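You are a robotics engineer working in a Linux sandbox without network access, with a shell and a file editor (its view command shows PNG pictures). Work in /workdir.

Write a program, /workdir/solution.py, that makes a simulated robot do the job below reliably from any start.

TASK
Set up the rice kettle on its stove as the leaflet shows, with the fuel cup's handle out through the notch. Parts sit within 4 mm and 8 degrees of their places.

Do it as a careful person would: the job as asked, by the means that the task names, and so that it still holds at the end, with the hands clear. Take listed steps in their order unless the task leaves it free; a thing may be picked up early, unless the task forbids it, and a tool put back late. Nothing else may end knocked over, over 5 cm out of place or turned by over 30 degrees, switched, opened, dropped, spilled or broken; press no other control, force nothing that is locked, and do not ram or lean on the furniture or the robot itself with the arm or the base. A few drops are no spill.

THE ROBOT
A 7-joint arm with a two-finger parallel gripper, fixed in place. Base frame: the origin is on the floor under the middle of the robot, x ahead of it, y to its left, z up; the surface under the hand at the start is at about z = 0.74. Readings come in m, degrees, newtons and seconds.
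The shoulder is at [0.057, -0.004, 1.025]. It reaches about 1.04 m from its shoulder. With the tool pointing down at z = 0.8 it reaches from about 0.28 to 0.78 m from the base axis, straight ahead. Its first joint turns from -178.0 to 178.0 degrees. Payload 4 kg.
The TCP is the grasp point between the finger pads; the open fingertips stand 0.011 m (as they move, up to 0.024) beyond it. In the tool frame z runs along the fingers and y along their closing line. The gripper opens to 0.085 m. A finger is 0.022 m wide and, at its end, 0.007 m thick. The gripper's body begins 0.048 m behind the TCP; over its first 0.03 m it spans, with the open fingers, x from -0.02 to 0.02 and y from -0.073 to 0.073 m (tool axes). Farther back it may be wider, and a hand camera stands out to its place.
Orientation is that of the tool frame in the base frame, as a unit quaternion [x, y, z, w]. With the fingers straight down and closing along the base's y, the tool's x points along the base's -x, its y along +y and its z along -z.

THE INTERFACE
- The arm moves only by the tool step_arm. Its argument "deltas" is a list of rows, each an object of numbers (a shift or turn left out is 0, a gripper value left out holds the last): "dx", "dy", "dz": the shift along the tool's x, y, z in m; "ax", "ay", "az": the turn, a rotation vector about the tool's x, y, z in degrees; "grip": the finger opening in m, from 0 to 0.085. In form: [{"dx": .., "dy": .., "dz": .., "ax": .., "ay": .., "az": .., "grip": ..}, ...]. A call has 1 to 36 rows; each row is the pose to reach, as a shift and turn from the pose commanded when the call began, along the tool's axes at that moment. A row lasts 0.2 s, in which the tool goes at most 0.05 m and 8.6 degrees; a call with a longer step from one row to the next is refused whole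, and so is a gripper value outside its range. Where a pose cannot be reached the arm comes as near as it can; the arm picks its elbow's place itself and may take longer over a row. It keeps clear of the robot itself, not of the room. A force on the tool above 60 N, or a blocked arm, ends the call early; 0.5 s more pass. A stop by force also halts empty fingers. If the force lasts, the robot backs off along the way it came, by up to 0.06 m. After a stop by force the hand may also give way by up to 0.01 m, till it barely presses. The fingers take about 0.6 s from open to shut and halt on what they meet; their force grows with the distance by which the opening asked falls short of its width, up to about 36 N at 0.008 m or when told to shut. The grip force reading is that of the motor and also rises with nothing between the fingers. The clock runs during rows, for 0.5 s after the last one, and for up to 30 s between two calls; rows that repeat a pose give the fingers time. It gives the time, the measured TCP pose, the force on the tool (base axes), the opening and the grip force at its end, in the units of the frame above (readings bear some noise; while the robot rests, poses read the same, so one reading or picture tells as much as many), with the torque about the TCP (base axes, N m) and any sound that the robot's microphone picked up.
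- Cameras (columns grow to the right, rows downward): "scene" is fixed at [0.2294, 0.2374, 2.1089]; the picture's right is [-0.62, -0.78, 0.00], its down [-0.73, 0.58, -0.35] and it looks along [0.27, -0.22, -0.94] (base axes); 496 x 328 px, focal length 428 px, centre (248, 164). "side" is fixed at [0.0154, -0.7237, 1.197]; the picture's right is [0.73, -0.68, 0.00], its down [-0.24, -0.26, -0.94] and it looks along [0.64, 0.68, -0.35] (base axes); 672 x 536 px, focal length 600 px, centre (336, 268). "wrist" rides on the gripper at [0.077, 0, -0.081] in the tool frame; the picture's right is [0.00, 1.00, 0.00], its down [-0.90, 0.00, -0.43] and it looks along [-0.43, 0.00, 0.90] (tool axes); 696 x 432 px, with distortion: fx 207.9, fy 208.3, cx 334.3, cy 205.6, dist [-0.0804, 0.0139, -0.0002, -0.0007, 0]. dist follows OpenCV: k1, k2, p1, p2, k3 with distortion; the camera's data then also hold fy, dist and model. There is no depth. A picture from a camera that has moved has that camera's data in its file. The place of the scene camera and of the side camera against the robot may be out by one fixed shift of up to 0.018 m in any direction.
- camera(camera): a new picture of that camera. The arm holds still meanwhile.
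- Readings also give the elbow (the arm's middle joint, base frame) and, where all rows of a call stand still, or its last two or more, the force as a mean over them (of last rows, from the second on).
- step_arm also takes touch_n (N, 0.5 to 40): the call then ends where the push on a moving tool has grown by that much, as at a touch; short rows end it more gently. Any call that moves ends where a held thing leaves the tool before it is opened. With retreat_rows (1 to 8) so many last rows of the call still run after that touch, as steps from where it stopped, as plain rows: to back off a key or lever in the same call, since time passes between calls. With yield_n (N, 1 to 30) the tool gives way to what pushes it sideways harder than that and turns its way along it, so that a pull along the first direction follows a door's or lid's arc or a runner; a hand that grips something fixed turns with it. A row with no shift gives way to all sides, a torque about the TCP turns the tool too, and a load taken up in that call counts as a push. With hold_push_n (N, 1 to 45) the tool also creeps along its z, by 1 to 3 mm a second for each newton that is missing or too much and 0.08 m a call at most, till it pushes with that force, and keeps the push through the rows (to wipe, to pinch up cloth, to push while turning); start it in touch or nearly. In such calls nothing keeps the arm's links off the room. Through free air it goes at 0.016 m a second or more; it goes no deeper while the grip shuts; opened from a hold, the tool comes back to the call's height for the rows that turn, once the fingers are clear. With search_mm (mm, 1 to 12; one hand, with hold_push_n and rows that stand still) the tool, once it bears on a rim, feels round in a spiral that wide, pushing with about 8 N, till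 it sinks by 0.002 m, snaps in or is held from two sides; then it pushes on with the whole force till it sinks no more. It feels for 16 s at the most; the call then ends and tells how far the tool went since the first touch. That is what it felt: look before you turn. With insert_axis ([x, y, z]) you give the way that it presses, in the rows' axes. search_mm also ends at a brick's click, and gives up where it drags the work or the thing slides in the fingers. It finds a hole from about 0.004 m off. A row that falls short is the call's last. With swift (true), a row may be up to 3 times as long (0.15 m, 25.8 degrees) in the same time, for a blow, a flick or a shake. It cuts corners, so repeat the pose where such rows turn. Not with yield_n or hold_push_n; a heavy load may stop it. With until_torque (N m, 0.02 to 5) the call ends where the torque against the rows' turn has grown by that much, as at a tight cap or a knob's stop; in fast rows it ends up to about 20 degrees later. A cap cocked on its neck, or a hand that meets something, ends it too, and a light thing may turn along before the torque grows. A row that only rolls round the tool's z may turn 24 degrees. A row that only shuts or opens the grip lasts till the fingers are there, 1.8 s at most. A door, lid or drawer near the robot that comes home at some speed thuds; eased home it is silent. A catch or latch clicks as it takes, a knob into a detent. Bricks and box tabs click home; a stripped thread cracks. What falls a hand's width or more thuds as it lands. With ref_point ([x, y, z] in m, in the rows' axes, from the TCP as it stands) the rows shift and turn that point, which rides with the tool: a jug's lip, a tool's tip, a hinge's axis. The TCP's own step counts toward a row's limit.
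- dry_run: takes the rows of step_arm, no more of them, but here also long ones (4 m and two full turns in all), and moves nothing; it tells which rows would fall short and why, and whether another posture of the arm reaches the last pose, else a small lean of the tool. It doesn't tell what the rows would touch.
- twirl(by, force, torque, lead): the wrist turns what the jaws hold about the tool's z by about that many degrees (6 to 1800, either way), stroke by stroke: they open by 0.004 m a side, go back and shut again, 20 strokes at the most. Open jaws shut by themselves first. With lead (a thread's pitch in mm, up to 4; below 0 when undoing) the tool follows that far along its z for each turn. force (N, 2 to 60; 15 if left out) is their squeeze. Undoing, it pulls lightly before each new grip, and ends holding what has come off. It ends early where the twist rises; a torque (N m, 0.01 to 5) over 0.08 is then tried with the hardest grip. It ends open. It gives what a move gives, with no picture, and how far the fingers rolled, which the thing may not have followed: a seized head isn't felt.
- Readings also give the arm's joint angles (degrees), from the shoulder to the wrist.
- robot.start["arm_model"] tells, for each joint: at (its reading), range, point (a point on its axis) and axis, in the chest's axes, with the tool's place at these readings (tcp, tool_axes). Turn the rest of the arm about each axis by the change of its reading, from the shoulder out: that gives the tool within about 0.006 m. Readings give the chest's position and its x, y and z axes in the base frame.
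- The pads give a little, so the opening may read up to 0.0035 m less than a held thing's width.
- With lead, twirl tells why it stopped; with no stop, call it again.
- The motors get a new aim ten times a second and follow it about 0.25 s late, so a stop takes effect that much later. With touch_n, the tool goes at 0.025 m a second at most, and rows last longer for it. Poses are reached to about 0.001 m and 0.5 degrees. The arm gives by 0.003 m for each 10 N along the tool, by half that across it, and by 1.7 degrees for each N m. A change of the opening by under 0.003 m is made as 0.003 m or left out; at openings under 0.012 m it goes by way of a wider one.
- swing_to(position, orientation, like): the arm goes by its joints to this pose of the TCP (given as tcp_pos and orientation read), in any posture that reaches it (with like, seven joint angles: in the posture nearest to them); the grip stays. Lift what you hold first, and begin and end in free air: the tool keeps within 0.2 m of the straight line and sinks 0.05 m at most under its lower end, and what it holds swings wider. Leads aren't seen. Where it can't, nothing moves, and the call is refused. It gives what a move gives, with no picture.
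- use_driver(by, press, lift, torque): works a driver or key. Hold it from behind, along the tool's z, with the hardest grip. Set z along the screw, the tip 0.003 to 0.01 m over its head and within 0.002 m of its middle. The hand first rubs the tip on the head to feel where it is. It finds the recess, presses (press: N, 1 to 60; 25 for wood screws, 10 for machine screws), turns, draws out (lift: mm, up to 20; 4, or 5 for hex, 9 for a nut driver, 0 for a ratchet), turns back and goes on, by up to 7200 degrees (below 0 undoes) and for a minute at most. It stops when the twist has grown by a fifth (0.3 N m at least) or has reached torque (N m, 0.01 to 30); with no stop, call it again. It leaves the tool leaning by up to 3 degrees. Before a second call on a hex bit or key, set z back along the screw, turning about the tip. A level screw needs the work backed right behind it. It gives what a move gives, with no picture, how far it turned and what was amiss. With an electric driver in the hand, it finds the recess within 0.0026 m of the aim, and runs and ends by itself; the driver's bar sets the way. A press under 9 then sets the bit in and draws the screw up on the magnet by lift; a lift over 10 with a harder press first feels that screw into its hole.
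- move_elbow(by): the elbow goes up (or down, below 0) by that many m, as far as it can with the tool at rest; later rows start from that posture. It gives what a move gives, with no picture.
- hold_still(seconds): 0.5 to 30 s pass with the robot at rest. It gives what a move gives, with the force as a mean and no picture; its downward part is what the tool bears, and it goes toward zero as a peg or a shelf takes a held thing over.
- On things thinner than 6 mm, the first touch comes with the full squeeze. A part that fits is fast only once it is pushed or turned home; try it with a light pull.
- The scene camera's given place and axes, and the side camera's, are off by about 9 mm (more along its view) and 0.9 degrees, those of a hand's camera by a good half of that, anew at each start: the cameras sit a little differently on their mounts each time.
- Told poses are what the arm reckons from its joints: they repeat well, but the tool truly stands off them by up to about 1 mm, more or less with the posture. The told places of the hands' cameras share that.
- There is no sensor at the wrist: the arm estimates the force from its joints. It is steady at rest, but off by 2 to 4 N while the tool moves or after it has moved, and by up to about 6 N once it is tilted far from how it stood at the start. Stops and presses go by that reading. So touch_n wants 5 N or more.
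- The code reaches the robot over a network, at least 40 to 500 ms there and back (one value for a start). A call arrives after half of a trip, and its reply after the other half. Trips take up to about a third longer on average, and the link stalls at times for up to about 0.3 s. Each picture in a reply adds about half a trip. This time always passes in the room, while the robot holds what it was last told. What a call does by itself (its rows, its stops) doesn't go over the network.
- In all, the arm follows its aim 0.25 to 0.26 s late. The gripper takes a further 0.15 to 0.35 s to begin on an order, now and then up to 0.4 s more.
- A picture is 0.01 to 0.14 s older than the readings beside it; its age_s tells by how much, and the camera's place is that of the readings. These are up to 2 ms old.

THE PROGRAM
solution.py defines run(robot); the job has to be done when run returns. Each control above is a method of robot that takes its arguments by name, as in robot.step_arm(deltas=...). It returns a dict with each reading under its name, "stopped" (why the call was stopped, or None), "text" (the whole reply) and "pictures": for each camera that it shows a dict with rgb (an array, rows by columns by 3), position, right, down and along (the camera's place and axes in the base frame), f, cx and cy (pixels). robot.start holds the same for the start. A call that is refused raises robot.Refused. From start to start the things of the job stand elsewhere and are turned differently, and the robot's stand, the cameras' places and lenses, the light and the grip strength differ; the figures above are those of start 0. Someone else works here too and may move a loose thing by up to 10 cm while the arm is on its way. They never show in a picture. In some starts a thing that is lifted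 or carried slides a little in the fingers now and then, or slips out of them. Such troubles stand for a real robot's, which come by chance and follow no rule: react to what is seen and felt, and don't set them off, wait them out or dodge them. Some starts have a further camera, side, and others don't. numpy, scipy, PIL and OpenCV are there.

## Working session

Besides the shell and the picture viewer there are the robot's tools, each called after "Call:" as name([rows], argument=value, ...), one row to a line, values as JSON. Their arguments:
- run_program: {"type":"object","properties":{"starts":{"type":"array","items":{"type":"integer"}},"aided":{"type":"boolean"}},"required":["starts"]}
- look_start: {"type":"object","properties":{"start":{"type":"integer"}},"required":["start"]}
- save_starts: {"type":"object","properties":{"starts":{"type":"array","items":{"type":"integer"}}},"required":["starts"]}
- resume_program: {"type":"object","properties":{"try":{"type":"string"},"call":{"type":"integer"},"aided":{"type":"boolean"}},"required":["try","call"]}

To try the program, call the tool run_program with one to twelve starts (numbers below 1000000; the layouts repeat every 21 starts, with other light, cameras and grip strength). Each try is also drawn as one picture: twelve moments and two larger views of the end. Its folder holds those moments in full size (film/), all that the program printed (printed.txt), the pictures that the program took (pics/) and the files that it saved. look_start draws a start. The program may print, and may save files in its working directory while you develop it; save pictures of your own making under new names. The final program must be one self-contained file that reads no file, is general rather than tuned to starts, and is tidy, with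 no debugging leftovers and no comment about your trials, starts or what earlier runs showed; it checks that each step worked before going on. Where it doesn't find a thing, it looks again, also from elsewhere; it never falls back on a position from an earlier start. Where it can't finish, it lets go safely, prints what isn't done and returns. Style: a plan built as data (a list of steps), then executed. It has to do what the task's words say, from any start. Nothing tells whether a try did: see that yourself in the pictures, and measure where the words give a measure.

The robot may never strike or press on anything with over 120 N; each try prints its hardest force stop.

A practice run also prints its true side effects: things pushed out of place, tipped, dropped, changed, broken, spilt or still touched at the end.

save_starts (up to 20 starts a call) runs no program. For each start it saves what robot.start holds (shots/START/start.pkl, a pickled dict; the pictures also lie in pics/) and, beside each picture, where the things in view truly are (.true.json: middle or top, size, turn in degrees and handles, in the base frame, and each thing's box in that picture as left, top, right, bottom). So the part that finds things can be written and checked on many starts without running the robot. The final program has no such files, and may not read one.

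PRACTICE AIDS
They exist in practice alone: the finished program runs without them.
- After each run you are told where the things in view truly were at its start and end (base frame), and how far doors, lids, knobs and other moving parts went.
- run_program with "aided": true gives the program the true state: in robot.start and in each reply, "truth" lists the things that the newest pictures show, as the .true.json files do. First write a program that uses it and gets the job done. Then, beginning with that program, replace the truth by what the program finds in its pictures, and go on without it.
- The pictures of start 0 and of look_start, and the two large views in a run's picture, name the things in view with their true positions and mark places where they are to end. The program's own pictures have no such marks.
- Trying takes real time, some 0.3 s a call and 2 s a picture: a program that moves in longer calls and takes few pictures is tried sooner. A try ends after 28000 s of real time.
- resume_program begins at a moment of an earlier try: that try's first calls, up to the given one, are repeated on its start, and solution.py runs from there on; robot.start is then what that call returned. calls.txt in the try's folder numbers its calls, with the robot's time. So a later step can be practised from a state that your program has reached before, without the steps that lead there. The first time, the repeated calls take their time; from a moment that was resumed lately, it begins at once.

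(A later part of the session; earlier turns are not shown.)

View /workdir/my/o.png

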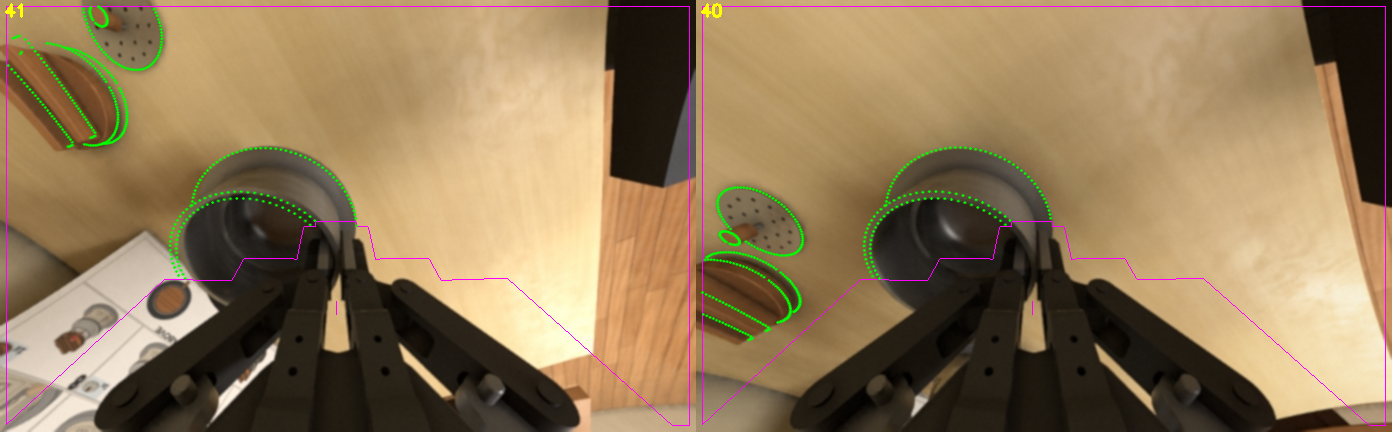

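```bash
cd /workdir; ls; ls dev my runs | head -100; cat dev/build.sh; wc -l dev/*.py
```

```text
dev
my
pics
runs
shots
solution.py
start0
dev:
base.py
build.sh
dbg.py
ed.py
p1_geometry.py
p2_parts.py
p3_vision.py
p4_arm.py
p5_job.py
x1.py

my:
a.png
a1.py
a2.py
a3.py
a4.py
a5.py
b.png
calls.py
he0.pkl
he1.pkl
leaf0.png
lib.py
m1.py
m2.py
m3.py
m4.py
m5.py
m6.py
meas.py
mont.py
mounts.pkl
moved.py
o.png
parts0.png
sc1.png
sc2.png
sh.py
slides.py
t1.py
tr.sh
wr1.png

runs:
002_start0
003_start0
004_start0
005_start5
006_start5
007_start5
008_start0
008_start1
008_start10
008_start2
008_start3
008_start4
008_start6
008_start7
008_start8
008_start9
009_start8
010_start8
011_start8
012_start4
012_start8
013_start11
013_start12
013_start13
013_start14
013_start15
013_start16
013_start17
013_start18
013_start19
013_start4
#!/bin/bash
cd /workdir/dev
if [ "$1" = final ]; then cat p[1-9]_*.py > ../solution.py; else cat p[1-9]_*.py dbg.py $1 > ../solution.py; fi
python3 -c "import ast;ast.parse(open('../solution.py').read())"; wc -l ../solution.py
   49 dev/base.py
   92 dev/dbg.py
    5 dev/ed.py
  161 dev/p1_geometry.py
  108 dev/p2_parts.py
  309 dev/p3_vision.py
  202 dev/p4_arm.py
  478 dev/p5_job.py
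   17 dev/x1.py
 1421 total
```

```bash
cd /workdir/dev; cat p1_geometry.py p2_parts.py
```

```text
"""Sets up the rice kettle set in the leaflet's order: stove, fuel cup, fuel, ring, kettle, steamer, lid.

The parts are found by fitting their known shapes to the hand camera's pictures.  Each is measured
before it is gripped, again in the hand just over its seat, and once more after it is let go.
Lengths are in metres and angles in degrees.
"""
from dataclasses import dataclass
from functools import lru_cache
from itertools import product

import cv2
import numpy as np
from scipy.spatial.transform import Rotation

TABLE_Z = 0.74
UP = np.array([0.0, 0.0, 1.0])


# ------------------------------------------------------------------------------------------ geometry

def rot(vector):
    return Rotation.from_rotvec(vector, degrees=True).as_matrix()


def rotvec(matrix):
    return Rotation.from_matrix(matrix).as_rotvec(degrees=True)


def heading(yaw):
    return np.array([np.cos(np.radians(yaw)), np.sin(np.radians(yaw)), 0.0])


def bearing(vector):
    return np.degrees(np.arctan2(vector[1], vector[0]))


def wrap(angle, period=360.0):
    return (angle + period / 2) % period - period / 2


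def norm(vectors):
    return np.linalg.norm(vectors, axis=-1)


class Pose:
    """A frame: rotation matrix R and origin p.  Calling it carries points out of the frame."""

    def __init__(self, p=(0.0, 0.0, 0.0), R=np.eye(3)):
        self.p, self.R = np.array(p, float), R

    @classmethod
    def upright(cls, p, yaw=0.0):
        return cls(p, rot(yaw * UP))

    @classmethod
    def of_step(cls, step):
        return cls(step[:3], rot(step[3:]))

    def __call__(self, points):
        return np.asarray(points) @ self.R.T + self.p

    def __matmul__(self, other):
        return Pose(self(other.p), self.R @ other.R)

    def __add__(self, shift):
        return Pose(self.p + shift, self.R)

    @property
    def inverse(self):
        return Pose(-self.p @ self.R, self.R.T)

    @property
    def yaw(self):
        return bearing((self.R[0, 0] + self.R[1, 1], self.R[1, 0] - self.R[0, 1]))

    @property
    def tilt(self):
        return np.degrees(np.arccos(np.clip(self.R[2, 2], -1, 1)))


def slab_span(start, way, low, high):
    """The stretch of the parameter over which start + t * way lies between low and high."""
    way = np.where(np.abs(way) < 1e-9, 1e-9, way)
    first, second = (low - start) / way, (high - start) / way
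    return np.minimum(first, second), np.maximum(first, second)


@dataclass
class Tube:
    """A solid round the z axis; a disc where the bore is 0."""
    bore: float
    radius: float
    foot: float
    top: float

    def blocks(self, points, eye, pad):
        way = eye - points
        enter, leave = slab_span(points[:, 2], way[:, 2], self.foot - pad, self.top + pad)
        enter, leave = np.maximum(enter, 0), np.minimum(leave, 1)
        flat, along = points[:, :2], way[:, :2]
        closest = np.clip(-(flat * along).sum(1) / ((along ** 2).sum(1) + 1e-12), enter, leave)
        near, first, last = (norm(flat + t[:, None] * along) for t in (closest, enter, leave))
        return (enter < leave) & (near < self.radius + pad) & (np.maximum(first, last) > self.bore - pad)

    def distance(self, points):
        r, z = norm(points[:, :2]), points[:, 2]
        across = np.maximum(r - self.radius, self.bore - r) if self.bore else r - self.radius
        gaps = np.c_[across, np.maximum(z - self.top, self.foot - z)]
        return norm(np.maximum(gaps, 0)) + np.minimum(gaps.max(1), 0)

    def skin(self, spacing):
        levels = np.linspace(self.foot, self.top, 2 + int((self.top - self.foot) / spacing))
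        return np.vstack([circle(self.radius, z, spacing=spacing)[:, :3] for z in levels])


class Box:
    """A solid given by its extents along x, y and z."""

    def __init__(self, x, y, z):
        self.low, self.high = np.sort([x, y, z]).T

    def blocks(self, points, eye, pad):
        enter, leave = slab_span(points, eye - points, self.low - pad, self.high + pad)
        return np.maximum(enter.max(1), 0) < np.minimum(leave.min(1), 1)

    def distance(self, points):
        gaps = np.maximum(self.low - points, points - self.high)
        return norm(np.maximum(gaps, 0)) + np.minimum(gaps.max(1), 0)

    def skin(self, spacing):
        axes = [np.linspace(a, b, 2 + int((b - a) / spacing)) for a, b in zip(self.low, self.high)]
        points = np.stack(np.meshgrid(*axes), -1).reshape(-1, 3)
        return points[self.distance(points) > -1e-6]


def circle(radius, z, gap=0.0, spacing=0.003):
    """Edge points and their tangents round the z axis, leaving out `gap` degrees to either side of x."""
    count = max(12, int(2 * np.pi * radius / spacing))
    angles = (np.arange(count) + 0.5) * 2 * np.pi / count - np.pi
    angles = angles[np.abs(angles) > np.radians(gap)]
    c, s = np.cos(angles), np.sin(angles)
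    return np.c_[radius * c, radius * s, z + 0 * c, -s, c, 0 * c]


def line(start, end, spacing=0.003):
    """Edge points and their tangents along a straight edge."""
    start, way = np.array(start), np.subtract(end, start)
    count = max(3, int(norm(way) / spacing))
    points = start + np.linspace(0, 1, count + 2)[1:-1, None] * way
    return np.c_[points, np.tile(way / norm(way), (count, 1))]


def outline(x, y, z):
    corners = [(x[0], y[0], z), (x[1], y[0], z), (x[1], y[1], z), (x[0], y[1], z)]
    return np.vstack([line(corners[i - 1], corners[i]) for i in range(4)])


def mirrored(edge):
    return np.vstack([edge, edge * [1, -1, 1, 1, -1, 1]])


# ------------------------------------------------------------------------------------------ the parts
# A part's frame stands at the middle of its foot, with x toward the front of the finished set.

@dataclass(eq=False)
class Part:
    name: str
    solids: list
    rims: list           # (radius, height) of the round edges that show from above
    edges: list          # further edges
    faces: list          # (colour, inner radius, outer radius, height) of what shows from above
    period: float = 0.0  # the turn after which it looks the same; 0 for a round part
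    gap: float = 0.0     # half the angle over which the rims are broken at the front

    def __post_init__(self):
        rims = [circle(radius, z, self.gap, min(0.003, radius / 6)) for radius, z in self.rims]
        self.points, self.tangents = np.hsplit(np.vstack(rims + self.edges), 2)
        self.skin = np.vstack([solid.skin(0.012) for solid in self.solids])
        self.height = self.skin[:, 2].max()
        self.radius = max(solid.radius for solid in self.solids if isinstance(solid, Tube))

    def distance(self, points):
        return np.min([solid.distance(points) for solid in self.solids], axis=0)


SLAB = Part(
    "slab", [Tube(0, 0.078, 0, 0.012), Tube(0.0595, 0.078, 0.012, 0.019)],
    rims=[(0.0777, 0.019), (0.0594, 0.019)], edges=[circle(0.0777, 0.002)],
    faces=[("slate", 0, 0.074, 0.019)])
STOVE = Part(
    "stove", [Tube(0, 0.058, 0, 0.008), Tube(0.05, 0.058, 0.008, 0.08)],
    rims=[(0.0578, 0.08), (0.0502, 0.08)],
    edges=[circle(0.058, 0.002), mirrored(line((0.049, 0.0097, 0.08), (0.057, 0.0109, 0.08), spacing=0.0007)),
           mirrored(line((0.049, 0.0097, 0.02), (0.049, 0.0097, 0.08))),
           mirrored(line((0.057, 0.0109, 0.02), (0.057, 0.0109, 0.08)))],
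    faces=[("clay", 0.052, 0.056, 0.08)], period=360, gap=13)
CUP = Part(
    "fuel cup", [Tube(0, 0.024, 0, 0.008), Tube(0.0205, 0.024, 0.008, 0.023),
                 Box((0.024, 0.061), (-0.005, 0.005), (0.014, 0.02)),
                 Box((0.061, 0.094), (-0.007, 0.007), (0.013, 0.027))],
    rims=[(0.024, 0.0225)],
    edges=[circle(0.0237, 0.002, gap=15), mirrored(line((0.026, 0.005, 0.019), (0.06, 0.005, 0.019))),
           outline((0.061, 0.094), (-0.007, 0.007), 0.0252),
           line((0.094, -0.004, 0.0252), (0.094, 0.004, 0.0252), spacing=0.001)],
    faces=[("iron", 0, 0.021, 0.023)], period=360, gap=15)
FUEL = Part(
    "fuel block", [Tube(0, 0.018, 0, 0.03)],
    rims=[(0.0174, 0.0298)], edges=[circle(0.018, 0.0115), circle(0.018, 0.001)],
    faces=[("blue", 0, 0.015, 0.03)])
RING = Part(
    "ring", [Tube(0.045, 0.049, 0, 0.008), Tube(0.045, 0.061, 0.008, 0.018)],
    rims=[(0.0609, 0.018), (0.0462, 0.018)], edges=[circle(0.0607, 0.0085), circle(0.045, 0)],
    faces=[("iron", 0.048, 0.058, 0.018)])
KETTLE = Part(
    "kettle", [Tube(0, 0.03, 0, 0.005), Tube(0.03, 0.04, 0.005, 0.03), Tube(0.04, 0.058, 0.03, 0.033),
               Tube(0.043, 0.046, 0.033, 0.072)],
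    rims=[(0.046, 0.072), (0.0428, 0.072), (0.0583, 0.0327)], edges=[],
    faces=[("steel", 0, 0.044, 0.072), ("steel", 0.047, 0.055, 0.033)])
STEAMER = Part(
    "steamer", [Tube(0, 0.041, 0, 0.003), Tube(0, 0.003, 0.003, 0.016), Tube(0, 0.008, 0.016, 0.03)],
    rims=[(0.0411, 0.003), (0.0077, 0.029)], edges=[],
    faces=[("polished", 0.016, 0.038, 0.003), ("wood", 0, 0.005, 0.027)])
LID = Part(
    "lid", [Tube(0, 0.041, 0, 0.006), Tube(0, 0.053, 0.006, 0.018),
            Box((0.012, 0.024), (-0.047, 0.047), (0.018, 0.042)),
            Box((-0.024, -0.012), (-0.047, 0.047), (0.018, 0.042))],
    rims=[(0.053, 0.0185)],
    edges=[circle(0.053, 0.006), outline((0.012, 0.024), (-0.047, 0.047), 0.0402),
           outline((-0.024, -0.012), (-0.047, 0.047), 0.0402)],
    faces=[("wood", 0, 0.049, 0.025)], period=180)
PARTS = [SLAB, FUEL, LID, RING, CUP, KETTLE, STOVE, STEAMER]

# Mean and spread of log(red / green), log(blue / green) and log(green), all relative to the table top.
COLOURS = {
    "table": ((0.0, -0.01, 0.0), (0.06, 0.08, 0.6)),
    "paper": ((-0.12, 0.32, 0.1), (0.08, 0.1, 0.35)),
    "slate": ((-0.13, 0.32, -0.65), (0.09, 0.11, 0.45)),
    "clay": ((-0.05, 0.11, 0.1), (0.07, 0.11, 0.5)),
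    "iron": ((-0.07, 0.2, -1.7), (0.14, 0.24, 0.6)),
    "blue": ((-0.7, 0.54, -0.1), (0.3, 0.25, 0.8)),
    "steel": ((-0.07, 0.2, -0.9), (0.1, 0.16, 0.7)),
    "polished": ((-0.04, 0.15, -0.3), (0.1, 0.16, 0.8)),
    "wood": ((0.2, -0.12, -0.65), (0.1, 0.13, 0.6)),
}


# ------------------------------------------------------------------------------------------ the hand

def fingertip(opening):
    """How far the fingertips stand beyond the TCP; they swing forward as the jaws shut."""
    return np.sqrt(0.057 ** 2 - (opening / 2 - 0.0055) ** 2) - 0.0328


def finger_boxes(opening):
    half, tip = opening / 2, fingertip(opening)
    boxes = [Box((-0.02, 0.02), (-0.04, 0.04), (-0.08, -0.048))]
    for side in (1, -1):
        boxes += [Box((-0.011, 0.011), (side * half, side * (half + 0.007)), (tip - 0.006, tip)),
                  Box((-0.011, 0.011), (side * half, side * (half + 0.014)), (tip - 0.043, tip - 0.006)),
                  Box((-0.018, 0.018), (side * half, side * (half + 0.036)), (tip - 0.058, tip - 0.043)),
                  Box((-0.02, 0.02), (side * min(half, 0.025), side * (0.063 + 0.3 * half)), (-0.09, tip - 0.058))]
    return boxes


WRIST_BOXES = [Box((-0.053, 0.04), (-0.04, 0.04), (-0.13, -0.078)),
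               Box((0.04, 0.1), (-0.018, 0.018), (-0.115, -0.07)),
               Box((-0.046, 0.083), (-0.047, 0.047), (-0.2, -0.128))]
```

```bash
cd /workdir/dev; cat p3_vision.py
```

```text
# ------------------------------------------------------------------------------------------ vision

CELL = 0.0025
TABLE_GRID = np.stack(np.meshgrid(np.arange(0.2, 1.02, CELL), np.arange(-0.7, 0.78, CELL), [0.0], indexing="ij"), -1)[:, :, 0]

# How far a pose may be from its guess: shifts along and turns about x, y and z.
AT_REST = np.array([0.01, 0.01, 0.0001, 0.05, 0.05, 10.0])
UNMOVED = np.array([0.003, 0.003, 0.0001, 0.05, 0.05, 1.0])
UNSETTLED = np.array([0.004, 0.004, 0.003, 2.5, 2.5, 4.0])
IN_HAND = np.array([0.002, 0.001, 0.002, 1.5, 2.0, 2.0])
MOUNT = np.array([0.005, 0.005, 0.005, 0.6, 0.6, 0.6])


class View:
    """A picture of the hand camera.  `mount` is the camera's true frame in its told frame."""

    def __init__(self, picture, hand, opening, mount):
        u, _, vt = np.linalg.svd(np.c_[picture["right"], picture["down"], picture["along"]])
        self.told, self.hand, self.mount = Pose(picture["position"], u @ vt), hand, mount
        self.focal = np.array([picture["f"], picture.get("fy", picture["f"])])
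        self.centre = np.array([picture["cx"], picture["cy"]])
        self.distortion = picture.get("dist", np.zeros(5))
        self.rgb = cv2.GaussianBlur(np.asarray(picture["rgb"], np.float32), (0, 0), 0.7)
        self.free = self._free_of_fingers(opening)
        self.tints = self._tints()
        gx, gy = (cv2.Sobel(self.rgb, cv2.CV_32F, *order, scale=1 / 8) for order in ((1, 0), (0, 1)))
        level = cv2.blur(self.rgb.mean(2), (5, 5))[..., None] + 60
        self.slopes = np.dstack([(gx * gx).sum(2), (gx * gy).sum(2), (gy * gy).sum(2)]) / level ** 2

    @property
    def camera(self):
        return self.told @ self.mount

    def project(self, points):
        local = self.camera.inverse(points)
        depth = np.maximum(local[..., 2], 1e-3)
        x, y = local[..., 0] / depth, local[..., 1] / depth
        k1, k2, p1, p2, k3 = self.distortion
        r2 = x * x + y * y
        gain = 1 + r2 * (k1 + r2 * (k2 + r2 * k3))
        bent = np.stack([x * gain + 2 * p1 * x * y + p2 * (r2 + 2 * x * x),
                         y * gain + 2 * p2 * x * y + p1 * (r2 + 2 * y * y)], -1)
        return np.clip(bent * self.focal + self.centre, -5000, 5000)

    def _free_of_fingers(self, opening):
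        free = np.zeros(self.rgb.shape[:2], np.uint8)
        free[2:-2, 2:-2] = 1
        for box in finger_boxes(opening):
            pixels = self.project(self.hand(box.skin(0.03)))
            cv2.fillConvexPoly(free, cv2.convexHull(pixels.round().astype(np.int32)), 0)
        return cv2.erode(free, np.ones((9, 9), np.uint8)).astype(np.float32)

    def _tints(self):
        red, green, blue = np.moveaxis(np.log(self.rgb + 8), -1, 0)
        tints = np.dstack([red - green, blue - green, green])
        table = (TABLE_GRID[::5, ::5] + TABLE_Z * UP).reshape(-1, 3)
        table = table[(table[:, 0] < 0.8) & (np.abs(table[:, 1]) < 0.55)]
        samples = self.sample(tints, self.project(table[self.sees(table, {})]))
        return tints - np.median(samples[samples[:, 1] <= np.percentile(samples[:, 1], 80)], axis=0)

    @staticmethod
    def sample(image, pixels):
        shape = pixels.shape[:-1] + image.shape[2:]
        if not pixels.size:
            return np.zeros(shape)
        rows = pixels.astype(np.float32).reshape(-1, *pixels.shape[-2:])
        return cv2.remap(image, rows, None, cv2.INTER_LINEAR).reshape(shape)

    def likeness(self, colour, pixels):
        mean, spread = COLOURS[colour]
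        return np.exp(-0.5 * (((self.sample(self.tints, pixels) - mean) / spread) ** 2).sum(-1))

    def sees(self, points, scene, own=None):
        """Which points are in the picture, and hidden neither by the fingers nor by a part of the scene."""
        seen = self.sample(self.free, self.project(points)) > 0.99
        for part, pose in scene.items():
            local, eye = pose.inverse(points), pose.inverse(self.camera.p)
            for solid in part.solids:
                seen &= ~solid.blocks(local, eye, -0.0008 if part is own else 0.0003)
        return seen

    def normals(self, points, tangents):
        pixels = self.project(points)
        along = self.project(points + 0.001 * tangents) - pixels
        return pixels, along[..., ::-1] * [1, -1] / (norm(along)[..., None] + 1e-9)

    def edginess(self, pixels, normals):
        """From 0 to 1, how clearly the picture has an edge across each normal."""
        xx, xy, yy = np.moveaxis(self.sample(self.slopes, pixels), -1, 0)
        nx, ny = np.moveaxis(normals, -1, 0)
        across = np.maximum(xx * nx * nx + 2 * xy * nx * ny + yy * ny * ny, 0)
        slope = np.sqrt(across)
        return slope / (slope + 0.015) * (across / (xx + yy + 4e-5)) ** 3

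    def match(self, part, pose, scene, reach):
        """Pairs the part's visible edge points with the picture's edges up to `reach` pixels away."""
        points = pose(part.points)
        seen = self.sees(points, {**scene, part: pose}, own=part)
        pixels, normals = self.normals(points[seen], part.tangents[seen] @ pose.R.T)
        offsets = np.arange(-reach - 1, reach + 1.01, 0.25)
        profiles = sum(self.sample(self.rgb, (pixels + side * normals[:, ::-1] * [1, -1])[:, None]
                                   + offsets[:, None] * normals[:, None]) for side in (-1, 0, 1)) / 3
        steps, offsets = norm(profiles[:, 6:] - profiles[:, :-6]), offsets[3:-3]
        before, here, after, offsets = steps[:, :-2], steps[:, 1:-1], steps[:, 2:], offsets[1:-1]
        peaks = here * (here >= before) * (here >= after) * np.exp(-0.5 * (offsets / reach) ** 2)
        best = np.arange(len(pixels)), peaks.argmax(1)
        fine = (before - after)[best] / np.minimum((before - 2 * here + after)[best], -1e-6) / 8
        found = pixels + (offsets[best[1]] + np.clip(fine, -0.25, 0.25))[:, None] * normals
        weights = (peaks[best] > 0) * self.edginess(found, normals)
        return Match(self, part.points[seen], found, normals, weights)


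@dataclass
class Match:
    view: View
    points: np.ndarray
    found: np.ndarray
    normals: np.ndarray
    weights: np.ndarray

    def misses(self, pose):
        return ((self.view.project(pose(self.points)) - self.found) * self.normals).sum(1)

    def support(self, pose):
        return (self.weights * np.exp(-0.5 * self.misses(pose) ** 2)).sum()


def solve(misses, weights, step, spread, tolerance):
    """Robust least squares on pixel misses, for a step that is expected within about `spread` of zero."""
    for _ in range(3):
        errors = misses(step)
        slopes = np.array([misses(step + nudge) - errors for nudge in np.diag(spread / 100)]).T * 100
        weighted = slopes.T * weights / (1 + (errors / tolerance) ** 2) / 4
        step = step - spread * np.linalg.solve(weighted @ slopes + np.eye(len(step)), weighted @ errors + step / spread)
    return step


@dataclass
class Sighting:
    pose: Pose
    quality: float  # from 0 to 1, how well the edges agree with the pictures
    shown: float    # the share of the part's edges that was in sight

    @property
    def sure(self):
        return self.quality > 0.35 and self.shown > 0.12


def without(scene, *parts):
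    return {part: pose for part, pose in scene.items() if part not in parts}


def judge(views, part, pose, scene):
    matches = [view.match(part, pose, scene, 1.5) for view in views]
    count = sum(len(match.points) for match in matches)
    return Sighting(pose, sum(match.support(pose) for match in matches) / max(count, 1),
                    count / len(part.points) / len(views))


def colour_match(view, part, pose, scene):
    """From 0 to 1, how well the faces of an upright part have their colours."""
    likeness = []
    for colour, inner, outer, z in part.faces:
        points = pose(np.vstack([circle(r, z)[:, :3] for r in np.linspace(inner, outer, 4)]))
        seen = view.sees(points, without(scene, part))
        if seen.sum() > 5:
            likeness.append(view.likeness(colour, view.project(points[seen])).mean())
    return min(1.0, np.mean(likeness) / 0.4) if likeness else 1.0


def fit_group(views, group, scene, spread, pivot):
    """Settles the edges of a rigid group of parts on the pictures', moving the group in the frame `pivot`."""
    def posed(step):
        motion = pivot @ Pose.of_step(step) @ pivot.inverse
        return {part: motion @ pose for part, pose in group.items()}

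    def misses(step):
        poses = posed(step)
        return np.concatenate([match.misses(poses[part]) for part, match in matches])

    step = np.zeros(6)
    for reach in (3, 2, 1.5):
        now = {**scene, **posed(step)}
        matches = [(part, view.match(part, now[part], now, reach)) for part, view in product(group, views)]
        step = solve(misses, np.concatenate([match.weights for _, match in matches]), step, spread, reach / 3)
    return posed(step)


def fit(views, part, guess, scene, spread, pivot=None):
    return judge(views, part, fit_group(views, {part: guess}, scene, spread, pivot or guess)[part], scene)


def grid(reach, step):
    ticks = np.arange(-reach, reach + step / 2, step)
    return np.array(list(product(ticks, ticks, [0.0])))


def overlay(view, part, pose, shifts, scene):
    """How well the part's edges lie on the picture's, for each of the shifts."""
    points = pose(part.points)
    seen = view.sees(points, {**scene, part: pose}, own=part)
    pixels, normals = view.normals(points[seen] + shifts[:, None], part.tangents[seen] @ pose.R.T)
    return (view.edginess(pixels, normals) - 0.25).sum(1)


def best_overlay(views, part, poses, shifts, scene, handicap=0.0):
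    scores = np.array([sum(overlay(view, part, pose, shifts, scene) for view in views) for pose in poses])
    pose, shift = np.unravel_index((scores * (1 - handicap)).argmax(), scores.shape)
    return poses[pose] + shifts[shift]


def find_near(view, part, guess, scene, reach=0.01):
    """Looks for a part within `reach` of the guess, turned any way about its own axis."""
    pose = best_overlay([view], part, [guess], grid(reach, 0.00125), scene)
    if part.period:
        turns = [pose @ Pose(R=rot(yaw * UP)) for yaw in np.arange(0, part.period, 2.5)]
        pose = best_overlay([view], part, turns, grid(0.001, 0.001), scene)
    return fit([view], part, pose, scene, AT_REST)


def find_in_hand(view, part, expected):
    """Looks for a held part that may have slid or swung between the pads."""
    pads = view.hand @ Pose((0, 0, 0.015))
    first = fit([view], part, expected, {}, IN_HAND, pads)
    swings = np.arange(-15, 16, 1.5) if part is CUP else np.arange(-4, 5, 2)
    slides = np.arange(-0.002, 0.0141, 0.001)
    poses = [pads @ Pose(R=rot((0, swing, 0))) @ pads.inverse @ expected for swing in swings]
    handicap = np.abs(swings)[:, None] / 100 + np.abs(slides) * 8
    slid = best_overlay([view], part, poses, -slides[:, None] * UP, {}, handicap)
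    second = fit([view], part, slid, {}, IN_HAND, pads)
    return second if second.quality > first.quality + 0.05 else first


def find_askew(views, part, expected, scene):
    """Looks for a part that may be hung up on one side of its seat."""
    first = fit(views, part, expected, scene, UNSETTLED)
    poses = [Pose(expected.p + np.sin(np.radians(tilt)) * part.radius * UP, rot(tilt * heading(way)) @ expected.R)
             for tilt, way in [(0, 0), *product((3.5, 7, 11), range(0, 360, 45))]]
    second = fit(views, part, best_overlay(views, part, poses, grid(0.006, 0.0015), scene), scene, UNSETTLED)
    return second if second.quality > first.quality + 0.05 else first


def likely_places(view, part, foot, count=4):
    """Where on a level at height `foot` the part's rims and colours show best."""
    ticks = np.arange(-33, 34) * CELL
    across, along = np.meshgrid(ticks, ticks)
    radii, angles = np.hypot(along, across), 2 * np.arctan2(across, along)

    def gather(image, band, factor=1.0):
        return cv2.filter2D(image.astype(np.float32), -1, (band * factor / band.sum()).astype(np.float32))

    rims, colours = [], []
    for radius, z in part.rims:
        pixels = view.project(TABLE_GRID + (foot + z) * UP)
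        flat = view.sample(view.rgb, pixels)
        gx, gy = np.gradient(flat / (flat.mean(2, keepdims=True) + 60) ** 0.5, axis=(0, 1))
        cos, sin, size = (gx * gx - gy * gy).sum(2), 2 * (gx * gy).sum(2), np.sqrt((gx * gx + gy * gy).sum(2))
        gain = view.sample(view.free, pixels) / (size + 0.5) / (size + 1e-6)
        band = np.exp(-0.5 * ((radii - radius) / CELL * 1.5) ** 2)
        rims.append(gather(cos * gain, band, np.cos(angles)) + gather(sin * gain, band, np.sin(angles)))
    for colour, inner, outer, z in part.faces:
        pixels = view.project(TABLE_GRID + (foot + z) * UP)
        likeness = view.likeness(colour, pixels) * view.sample(view.free, pixels)
        colours.append(gather(likeness, (radii >= inner) & (radii <= outer)))
    score = np.maximum(np.mean(rims, axis=0), 0) * np.mean(colours, axis=0)
    peaks = np.argwhere((score == cv2.dilate(score, np.ones((9, 9)))) & (score > 0.04))
    peaks = peaks[np.argsort(-score[tuple(peaks.T)])]
    return [TABLE_GRID[tuple(peak)] + foot * UP for peak in peaks[:count]]


def find_leaflet(view):
    """The middle of the leaflet's lower edge, with x pointing to the front, and how clearly it shows."""
    yaws, along = np.arange(150, 210, 0.5), np.linspace(-0.2, 0.2, 21)
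    pixels = view.project(TABLE_GRID + TABLE_Z * UP)
    paper, table = (cv2.blur(view.likeness(colour, pixels) * view.sample(view.free, pixels), (3, 3))
                    for colour in ("paper", "table"))
    edge = np.roll(paper, -2, 0) * np.roll(table, 3, 0)
    middles = TABLE_GRID[:, ::4].reshape(-1, 3)
    middles = middles[(middles[:, 0] > 0.7) & (np.abs(middles[:, 1]) < 0.35)]
    scores = []
    for yaw in yaws:
        cells = (middles[:, None] + along[:, None] * heading(yaw + 90) - TABLE_GRID[0, 0]) / CELL
        scores.append(view.sample(edge.astype(np.float32), cells[..., 1::-1]).mean(1))
    yaw, middle = np.unravel_index(np.argmax(scores), (len(yaws), len(middles)))
    return np.max(scores), Pose.upright(middles[middle] + TABLE_Z * UP, yaws[yaw])


def calibrate(views, mount, slab):
    """Corrects the camera's mount until the slab stands at one place in all the views; returns that place."""
    def apply(step):
        corrected = Pose.of_step(step[:6])
        mount.p, mount.R = corrected.p, corrected.R
        return slab + step[6:]

    def misses(step):
        pose = apply(step)
        return np.concatenate([match.misses(pose) for match in matches])

    step, spread = np.zeros(9), np.r_[MOUNT, 0.01, 0.01, 0.0005]
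    starts = [find_near(view, SLAB, slab, {}, 0.02).pose for view in views]
    for reach in (3, 2, 1.5, 1.5):
        matches = [view.match(SLAB, pose, {}, reach) for view, pose in zip(views, starts)]
        weights = np.concatenate([match.weights for match in matches])
        for tolerance in (10 * reach, reach / 3) if not step.any() else (reach / 3,):
            step = solve(misses, weights, step, spread, tolerance)
        starts = [apply(step)] * len(views)
    return starts[0]
```

```bash
cd /workdir/dev; cat p4_arm.py; cat dbg.py; cat ed.py
```

```text
# ------------------------------------------------------------------------------------------ the arm

BASE_AXIS = np.array([0.06, 0.0, 0.0])
SHOULDER = np.array([0.06, 0.0, 1.025])
WRIST = np.array([0.0, 0.0, -0.31])  # the wrist's centre in the tool frame
NEAREST, FARTHEST = 0.265, 0.722     # of the wrist from the shoulder
FINGERS_DOWN = np.diag([-1.0, 1.0, -1.0])


class Setback(Exception):
    """A step did not go as planned."""


def hand_pose(p, yaw, lean=(0.0, 0.0, 0.0)):
    """Fingers down and the camera looking along `yaw`, then leaned by a level rotation vector."""
    return Pose(p, rot(lean) @ rot(yaw * UP) @ FINGERS_DOWN)


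def yaw_and_lean(hand):
    axis = np.cross(-UP, hand.R[:, 2])
    lean = axis / max(norm(axis), 1e-9) * np.degrees(np.arctan2(norm(axis), -hand.R[2, 2]))
    return Pose(R=rot(-lean) @ hand.R @ FINGERS_DOWN).yaw, lean


def azimuth(p):
    return bearing(p - BASE_AXIS)


def roll(hand):
    """About the angle at which the last joint stands for this pose; its range ends near 180 either way."""
    return wrap(yaw_and_lean(hand)[0] - azimuth(hand(WRIST)) - 180)


def in_reach(hand):
    return NEAREST <= norm(hand(WRIST) - SHOULDER) <= FARTHEST


def into_reach(hand):
    """The pose, shifted level toward or away from the base until the arm reaches it."""
    wrist = hand(WRIST) - SHOULDER
    level = norm(wrist[:2])
    wanted = np.clip(level, NEAREST, np.sqrt(FARTHEST ** 2 - wrist[2] ** 2))
    return hand + heading(bearing(wrist)) * (wanted - level)


def at_height(pose, z):
    return pose + (z - pose.p[2]) * UP


def between(start, goal, count):
    """Evenly spaced poses on the short way from start to goal, the goal last."""
    turn = rotvec(goal.R @ start.R.T)
    return [Pose(start.p + share * (goal.p - start.p), rot(share * turn) @ start.R)
            for share in np.arange(1, count + 1) / count]


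def separation(first, second):
    """The distance and the angle between two poses."""
    return norm(first.p - second.p), norm(rotvec(first.R.T @ second.R))


class Arm:
    def __init__(self, robot):
        self.robot, self.state, self.mount = robot, robot.start, Pose()
        self.aim = self.pose  # an estimate of the commanded pose, from which rows are counted

    @property
    def pose(self):
        return Pose(self.state["tcp_pos"], Rotation.from_quat(self.state["orientation"]).as_matrix())

    @property
    def opening(self):
        return self.state["width"]

    def look(self):
        return View(self.robot.camera(camera="wrist")["pictures"]["wrist"], self.pose, self.opening, self.mount)

    def path(self, start, goal, pace=0.04, turn=8.0):
        """Eased poses from start to goal that turn the way the last joint's range allows."""
        (yaw0, lean0), (yaw1, lean1) = yaw_and_lean(start), yaw_and_lean(goal)
        now = self.state["joint angles"][6]
        swing = roll(goal) - now - wrap(roll(start) - now) + azimuth(goal(WRIST)) - azimuth(start(WRIST))
        swing += wrap(yaw1 - yaw0 - swing)
        count = 3 + int(max(norm(goal.p - start.p) / pace, (abs(swing) + norm(lean1 - lean0)) / turn))
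        shares = np.cumsum([min(1.0, 0.4 * (row + 1), 0.4 * (count - row)) for row in range(count)])
        return [hand_pose(start.p + share * (goal.p - start.p), yaw0 + share * swing, lean0 + share * (lean1 - lean0))
                for share in shares / shares[-1]]

    def follow(self, poses, opening=None, **options):
        """Runs through the poses; False where the arm was stopped on the way."""
        steps = [self.aim]
        for pose in poses:
            shift, turn = separation(steps[-1], pose)
            steps += between(steps[-1], pose, 1 + int(max(shift / 0.046, turn / 8.2)))
        for first in range(1, len(steps), 35):
            batch, rows, start = steps[first:first + 35], [], self.aim
            for step in (start.inverse @ pose for pose in batch):
                row = dict(zip(("dx", "dy", "dz", "ax", "ay", "az"), map(float, np.r_[step.p, rotvec(step.R)])))
                rows.append(row if opening is None else {**row, "grip": float(opening)})
            self.state = self.robot.step_arm(deltas=rows + rows[-1:], **options)
            self.aim = self.pose if self.state["stopped"] else batch[-1]
            if self.state["stopped"]:
                return False
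        fine = separation(self.aim, self.pose)[0] < 0.002 and separation(steps[0], self.pose)[0] < 0.03
        self.aim = between(self.aim, self.pose, 2)[0] if fine else self.pose
        return True

    def move(self, poses, opening=None):
        if not self.follow(poses, opening):
            raise Setback(f"the arm was stopped: {self.state['stopped']}")
        shift, turn = separation(self.pose, poses[-1])
        if shift > 0.005 or turn > 2.5:
            raise Setback("the arm did not reach its pose")

    def feel_toward(self, goal, pace, force):
        """Goes straight for the goal until the tool meets something; True if it did."""
        return not self.follow(between(self.aim, goal, 1 + int(norm(goal.p - self.aim.p) / pace)), touch_n=force)

    def grip(self, opening):
        self.state = self.robot.step_arm(deltas=[{"grip": float(np.clip(opening, 0.0, 0.085))}])

    def raise_elbow(self):
        if abs(self.state["joint angles"][2]) > 20:
            self.state = self.robot.move_elbow(by=0.4)
            self.aim = self.pose


# ------------------------------------------------------------------------------------------ grips

@dataclass
class Pinch:
    """A place to grip a part, in the part's frame."""
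    point: np.ndarray  # between the fingertips
    yaw: float
    width: float
    room: float = 0.022   # by how much the jaws open beyond the width
    floor: float = 0.003  # no corner of a finger goes lower

    def hand(self, lean=0.0, cant=0.0):
        """The hand's pose, leaned about the closing line and canted about the line across it."""
        R = hand_pose(self.point, self.yaw).R @ rot((0, lean, 0)) @ rot((cant, 0, 0))
        corner = 0.011 * abs(R[2, 0]) + (self.opening / 2 + 0.007) * abs(R[2, 1])
        tips = np.r_[self.point[:2], max(self.point[2], self.floor + corner)]
        sunk = R[:, 2] * [1, 1, 0] * 0.006
        return Pose(tips + sunk - R[:, 2] * fingertip(self.width), R)

    @property
    def opening(self):
        return self.width + self.room


def round_pinches(radius, z, width, angles=range(0, 360, 15), sides=(90, -90), **more):
    return [Pinch(radius * heading(angle) + z * UP, angle + side, width, **more) for angle in angles for side in sides]


# Grips with which a part can be set in its place.
PINCHES = {
    SLAB: [],
    STOVE: round_pinches(0.0535, 0.05, 0.009, range(45, 316, 15)),
    CUP: [Pinch(np.array([0.0775, 0, 0.009]), 0, 0.014)],
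    FUEL: round_pinches(0, 0.0225, 0.036, sides=[0]),
    RING: round_pinches(0.0528, 0.005, 0.017),
    KETTLE: round_pinches(0.044, 0.044, 0.005, floor=0.036),
    STEAMER: round_pinches(0, 0.012, 0.016, sides=[0], floor=0.006),
    LID: round_pinches(0, 0.022, 0.048, (90, 270), [0], floor=0.021),
}

# Further grips that only serve to shift a part on the table.
SHIFTING_PINCHES = {
    SLAB: round_pinches(0.0683, 0.0135, 0.02, room=0.016, floor=0.0135),
    CUP: [Pinch(np.array([0.0775, 0, 0.009]), 180, 0.014)]
    + round_pinches(0, 0.006, 0.048, [a + b for a in (0, 180) for b in range(-45, 46, 15)], [0], room=0.018),
    FUEL: round_pinches(0, 0.008, 0.036, sides=[0]),
    LID: round_pinches(0.018, 0.022, 0.012, (0, 180), room=0.012, floor=0.0205),
}


@lru_cache(maxsize=None)
def hand_skin(millimetres):
    return np.vstack([box.skin(0.012) for box in finger_boxes(millimetres / 1000) + WRIST_BOXES])


def hand_points(opening):
    return hand_skin(round(opening * 1000))


def clearance(points, scene):
    return min((part.distance(pose.inverse(points)).min() for part, pose in scene.items()), default=1.0)


def headroom(points, scene, margin=0.015):
    """How far the points have to be raised to pass over all the parts of the scene."""
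    rise = [TABLE_Z + margin - points[:, 2].min()]
    for part, pose in scene.items():
        skin = pose(part.skin)
        low, high = skin.min(0), skin.max(0)
        over = norm(points[:, :2] - (low + high)[:2] / 2) < norm(skin[:, :2] - (low + high)[:2] / 2).max() + margin
        if over.any():
            rise.append(high[2] + margin - points[over, 2].min())
    return max(rise)




# ======== development wrapper ========
import pickle, traceback, time as _time
_NAMES={'slab':SLAB,'stove':STOVE,'cup':CUP,'block':FUEL,'ring':RING,'kettle':KETTLE,'insert':STEAMER,'lid':LID}
_S=dict(log=[],job=None,ctx=[],n=0,t=0.0,truth={},calls=[])
def _tp(truth):
    out={}
    for t in truth or []:
        p=_NAMES.get(t['name'].split()[-1])
        if p is None: continue
        c=np.array(t['centre']); c[2]=t['foot_top_z'][0]; yaw=t['yaw']-90
        if p is CUP: c=c-0.035*heading(yaw)
        out[p]=Pose.upright(c,yaw)
    return out
def _f(p): return f"[{p.p[0]:.4f} {p.p[1]:.4f} {p.p[2]:.4f} y{p.yaw:.1f} t{p.tilt:.1f}]"
_out=[]
def _say(*a): _out.append(f"{_S['n']:3d} {_S['t']:5.0f}s "+' '.join(str(x) for x in a))
class _Rec:
    def __init__(s,r): s._r=r; s.start=r.start; s.Refused=r.Refused; s.last=r.start
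    def __getattr__(s,name):
        fn=getattr(s._r,name)
        def call(**kw):
            r=fn(**kw); _S['n']+=1
            if name=='camera':
                j=_S['job']; pk=lambda p:(p.p,p.R)
                _S['truth']=_tp(r.get('truth'))
                _S['log'].append(dict(tag='/'.join(_S['ctx']),n=_S['n'],last={k:v for k,v in s.last.items() if k not in('pictures','truth','arm_model')},pic=r['pictures'][kw['camera']],truth=r.get('truth'),
                    mount=pk(j.arm.mount),scene={p.name:pk(q) for p,q in j.scene.items()},stack=[p.name for p in j.stack],held=j.held and (_hp(j).name,pk(_hh(j))),leaflet=j.leaflet and pk(j.leaflet)))
                _say('  pic',len(_S['log'])-1,'/'.join(_S['ctx']))
            elif name!='dry_run':
                s.last=r; _S['t']=r['time']
                _S['calls'].append((_S['n'],name,{k:v for k,v in kw.items() if k!='deltas'},{k:v for k,v in r.items() if k not in('pictures','truth')}))
                extra=[l for l in r['text'].split('\n') if l.split(':')[0] not in ('time','tcp_pos','orientation','wrist_force','ft_torque','width','gripper_force','joint angles','elbow','chest position','chest axes',"joints allow a turn about the tool's z of")]
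                if extra and name!='move_elbow' and not extra[0].startswith('mean'): _say('  #',' | '.join(extra)[:150],r['tcp_pos'],r['width'],r['wrist_force'])
            return r
        return call
def _hp(j): return j.held[0] if isinstance(j.held,tuple) else j.held.part
def _hh(j): return j.held[1] if isinstance(j.held,tuple) else j.held.pose
def _wrap(name,after=None):
    if not hasattr(Job,name): return
    fn=getattr(Job,name)
    def w(self,*a,**k):
        _S['job']=self; x=a[0] if a else None
        pn=getattr(getattr(x,'part',x),'name','')
        before=(dict(self.scene),self.held and _hh(self))
        _S['ctx'].append(name+(':'+pn if pn and not any(pn in c for c in _S['ctx']) else ''))
        try:
            r=fn(self,*a,**k)
            if after: after(self,a,r,before)
            return r
        except Setback as e:
            if not hasattr(e,'said'): e.said=1; _say('SETBACK',name,e)
            raise
        finally: _S['ctx'].pop()
    setattr(Job,name,w)
def _err(part,pose):
    t=_S['truth'].get(part)
    return '' if t is None else f" err {((pose.p-t.p)*1e3).round(1)}"+(f" {wrap(pose.yaw-t.yaw,part.period):.1f}" if part.period else '')
def _stock(j,a,r,b):
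    _say('mount',(j.arm.mount.p*1e3).round(2),rotvec(j.arm.mount.R).round(2),'leaflet',_f(j.leaflet))
    for p,q in j.scene.items(): _say('   ',p.name,_f(q))
_wrap('take_stock',_stock); _wrap('search',_stock)
_wrap('locate',lambda j,a,r,b:_say('locate',a[0].name,_f(j.scene[a[0]])+_err(a[0],j.scene[a[0]]),_S.get('q')))
_wrap('refresh',lambda j,a,r,b:_say('refresh',r,a[1].name,_f(j.scene[a[1]])+_err(a[1],j.scene[a[1]]) if a[1] in j.scene else 'LOST',_S.get('q')))
_wrap('refresh_stack',lambda j,a,r,b:_say('stack',((j.scene[SLAB].p-b[0][SLAB].p)*1e3).round(2),_err(j.stack[-1],j.scene[j.stack[-1]])))
def _mh(j,a,r,b):
    d=_hh(j)@b[1].inverse
    _say('held',((_hh(j).p-b[1].p)*1e3).round(1),rotvec(d.R).round(1),f'q{r.quality:.2f}','w',j.arm.opening,_err(_hp(j),r.pose))
_wrap('measure_held',_mh)
_wrap('pick',lambda j,a,r,b:_say('pick',a[0].name,'J',[round(x) for x in j.arm.state['joint angles']],'lean',round(180-j.arm.pose.tilt)))
_wrap('seat',lambda j,a,r,b:_say('seated',a[0].part.name,(((j.arm.pose@_hh(j)).p-j.goal(a[0]).p)*1e3).round(1),j.arm.state['wrist_force']))
_sits=Job.sits
def _si(j,step,pose):
    r=_sits(j,step,pose); g=j.goal(step)
    _say('sits',step.part.name,r,((pose.p-g.p)*1e3).round(1),'tilt',round(pose.tilt,1),'turn',round(wrap(pose.yaw-g.yaw,step.part.period or 1e-9),1),_S.get('qa'),_err(step.part,pose)); return r
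Job.sits=_si
_fa=find_askew
def find_askew(*a):
    r=_fa(*a); _S['qa']=f"q{r.quality:.2f} s{r.shown:.2f}"; return r
for _n in ('survey','calibrate_on','advance','drag','set_down','recover','inspect','look_at_stack'): _wrap(_n)
_judge=judge
def judge(*a,**k):
    r=_judge(*a,**k); _S['q']=f"q{r.quality:.2f} s{r.shown:.2f}"; return r
_run=run
def run(robot):
    t0=_time.process_time()
    try: _run(_Rec(robot))
    except Exception: _say(traceback.format_exc()); print(traceback.format_exc()[-600:])
    _say('cpu',round(_time.process_time()-t0))
    open('trace.txt','w').write('\n'.join(_out)+'\n')
    pickle.dump(_S['log'],open('log.pkl','wb')); pickle.dump(_S['calls'],open('calls.pkl','wb'))
def sub(f,a,b,new):
    s=open(f).read(); i=s.index(a); j=s.index(b,i) if b else len(s)
    open(f,'w').write(s[:i]+new+s[j:])
def rep(f,a,b):
    s=open(f).read(); assert s.count(a)==1,(s.count(a),a); open(f,'w').write(s.replace(a,b))
```

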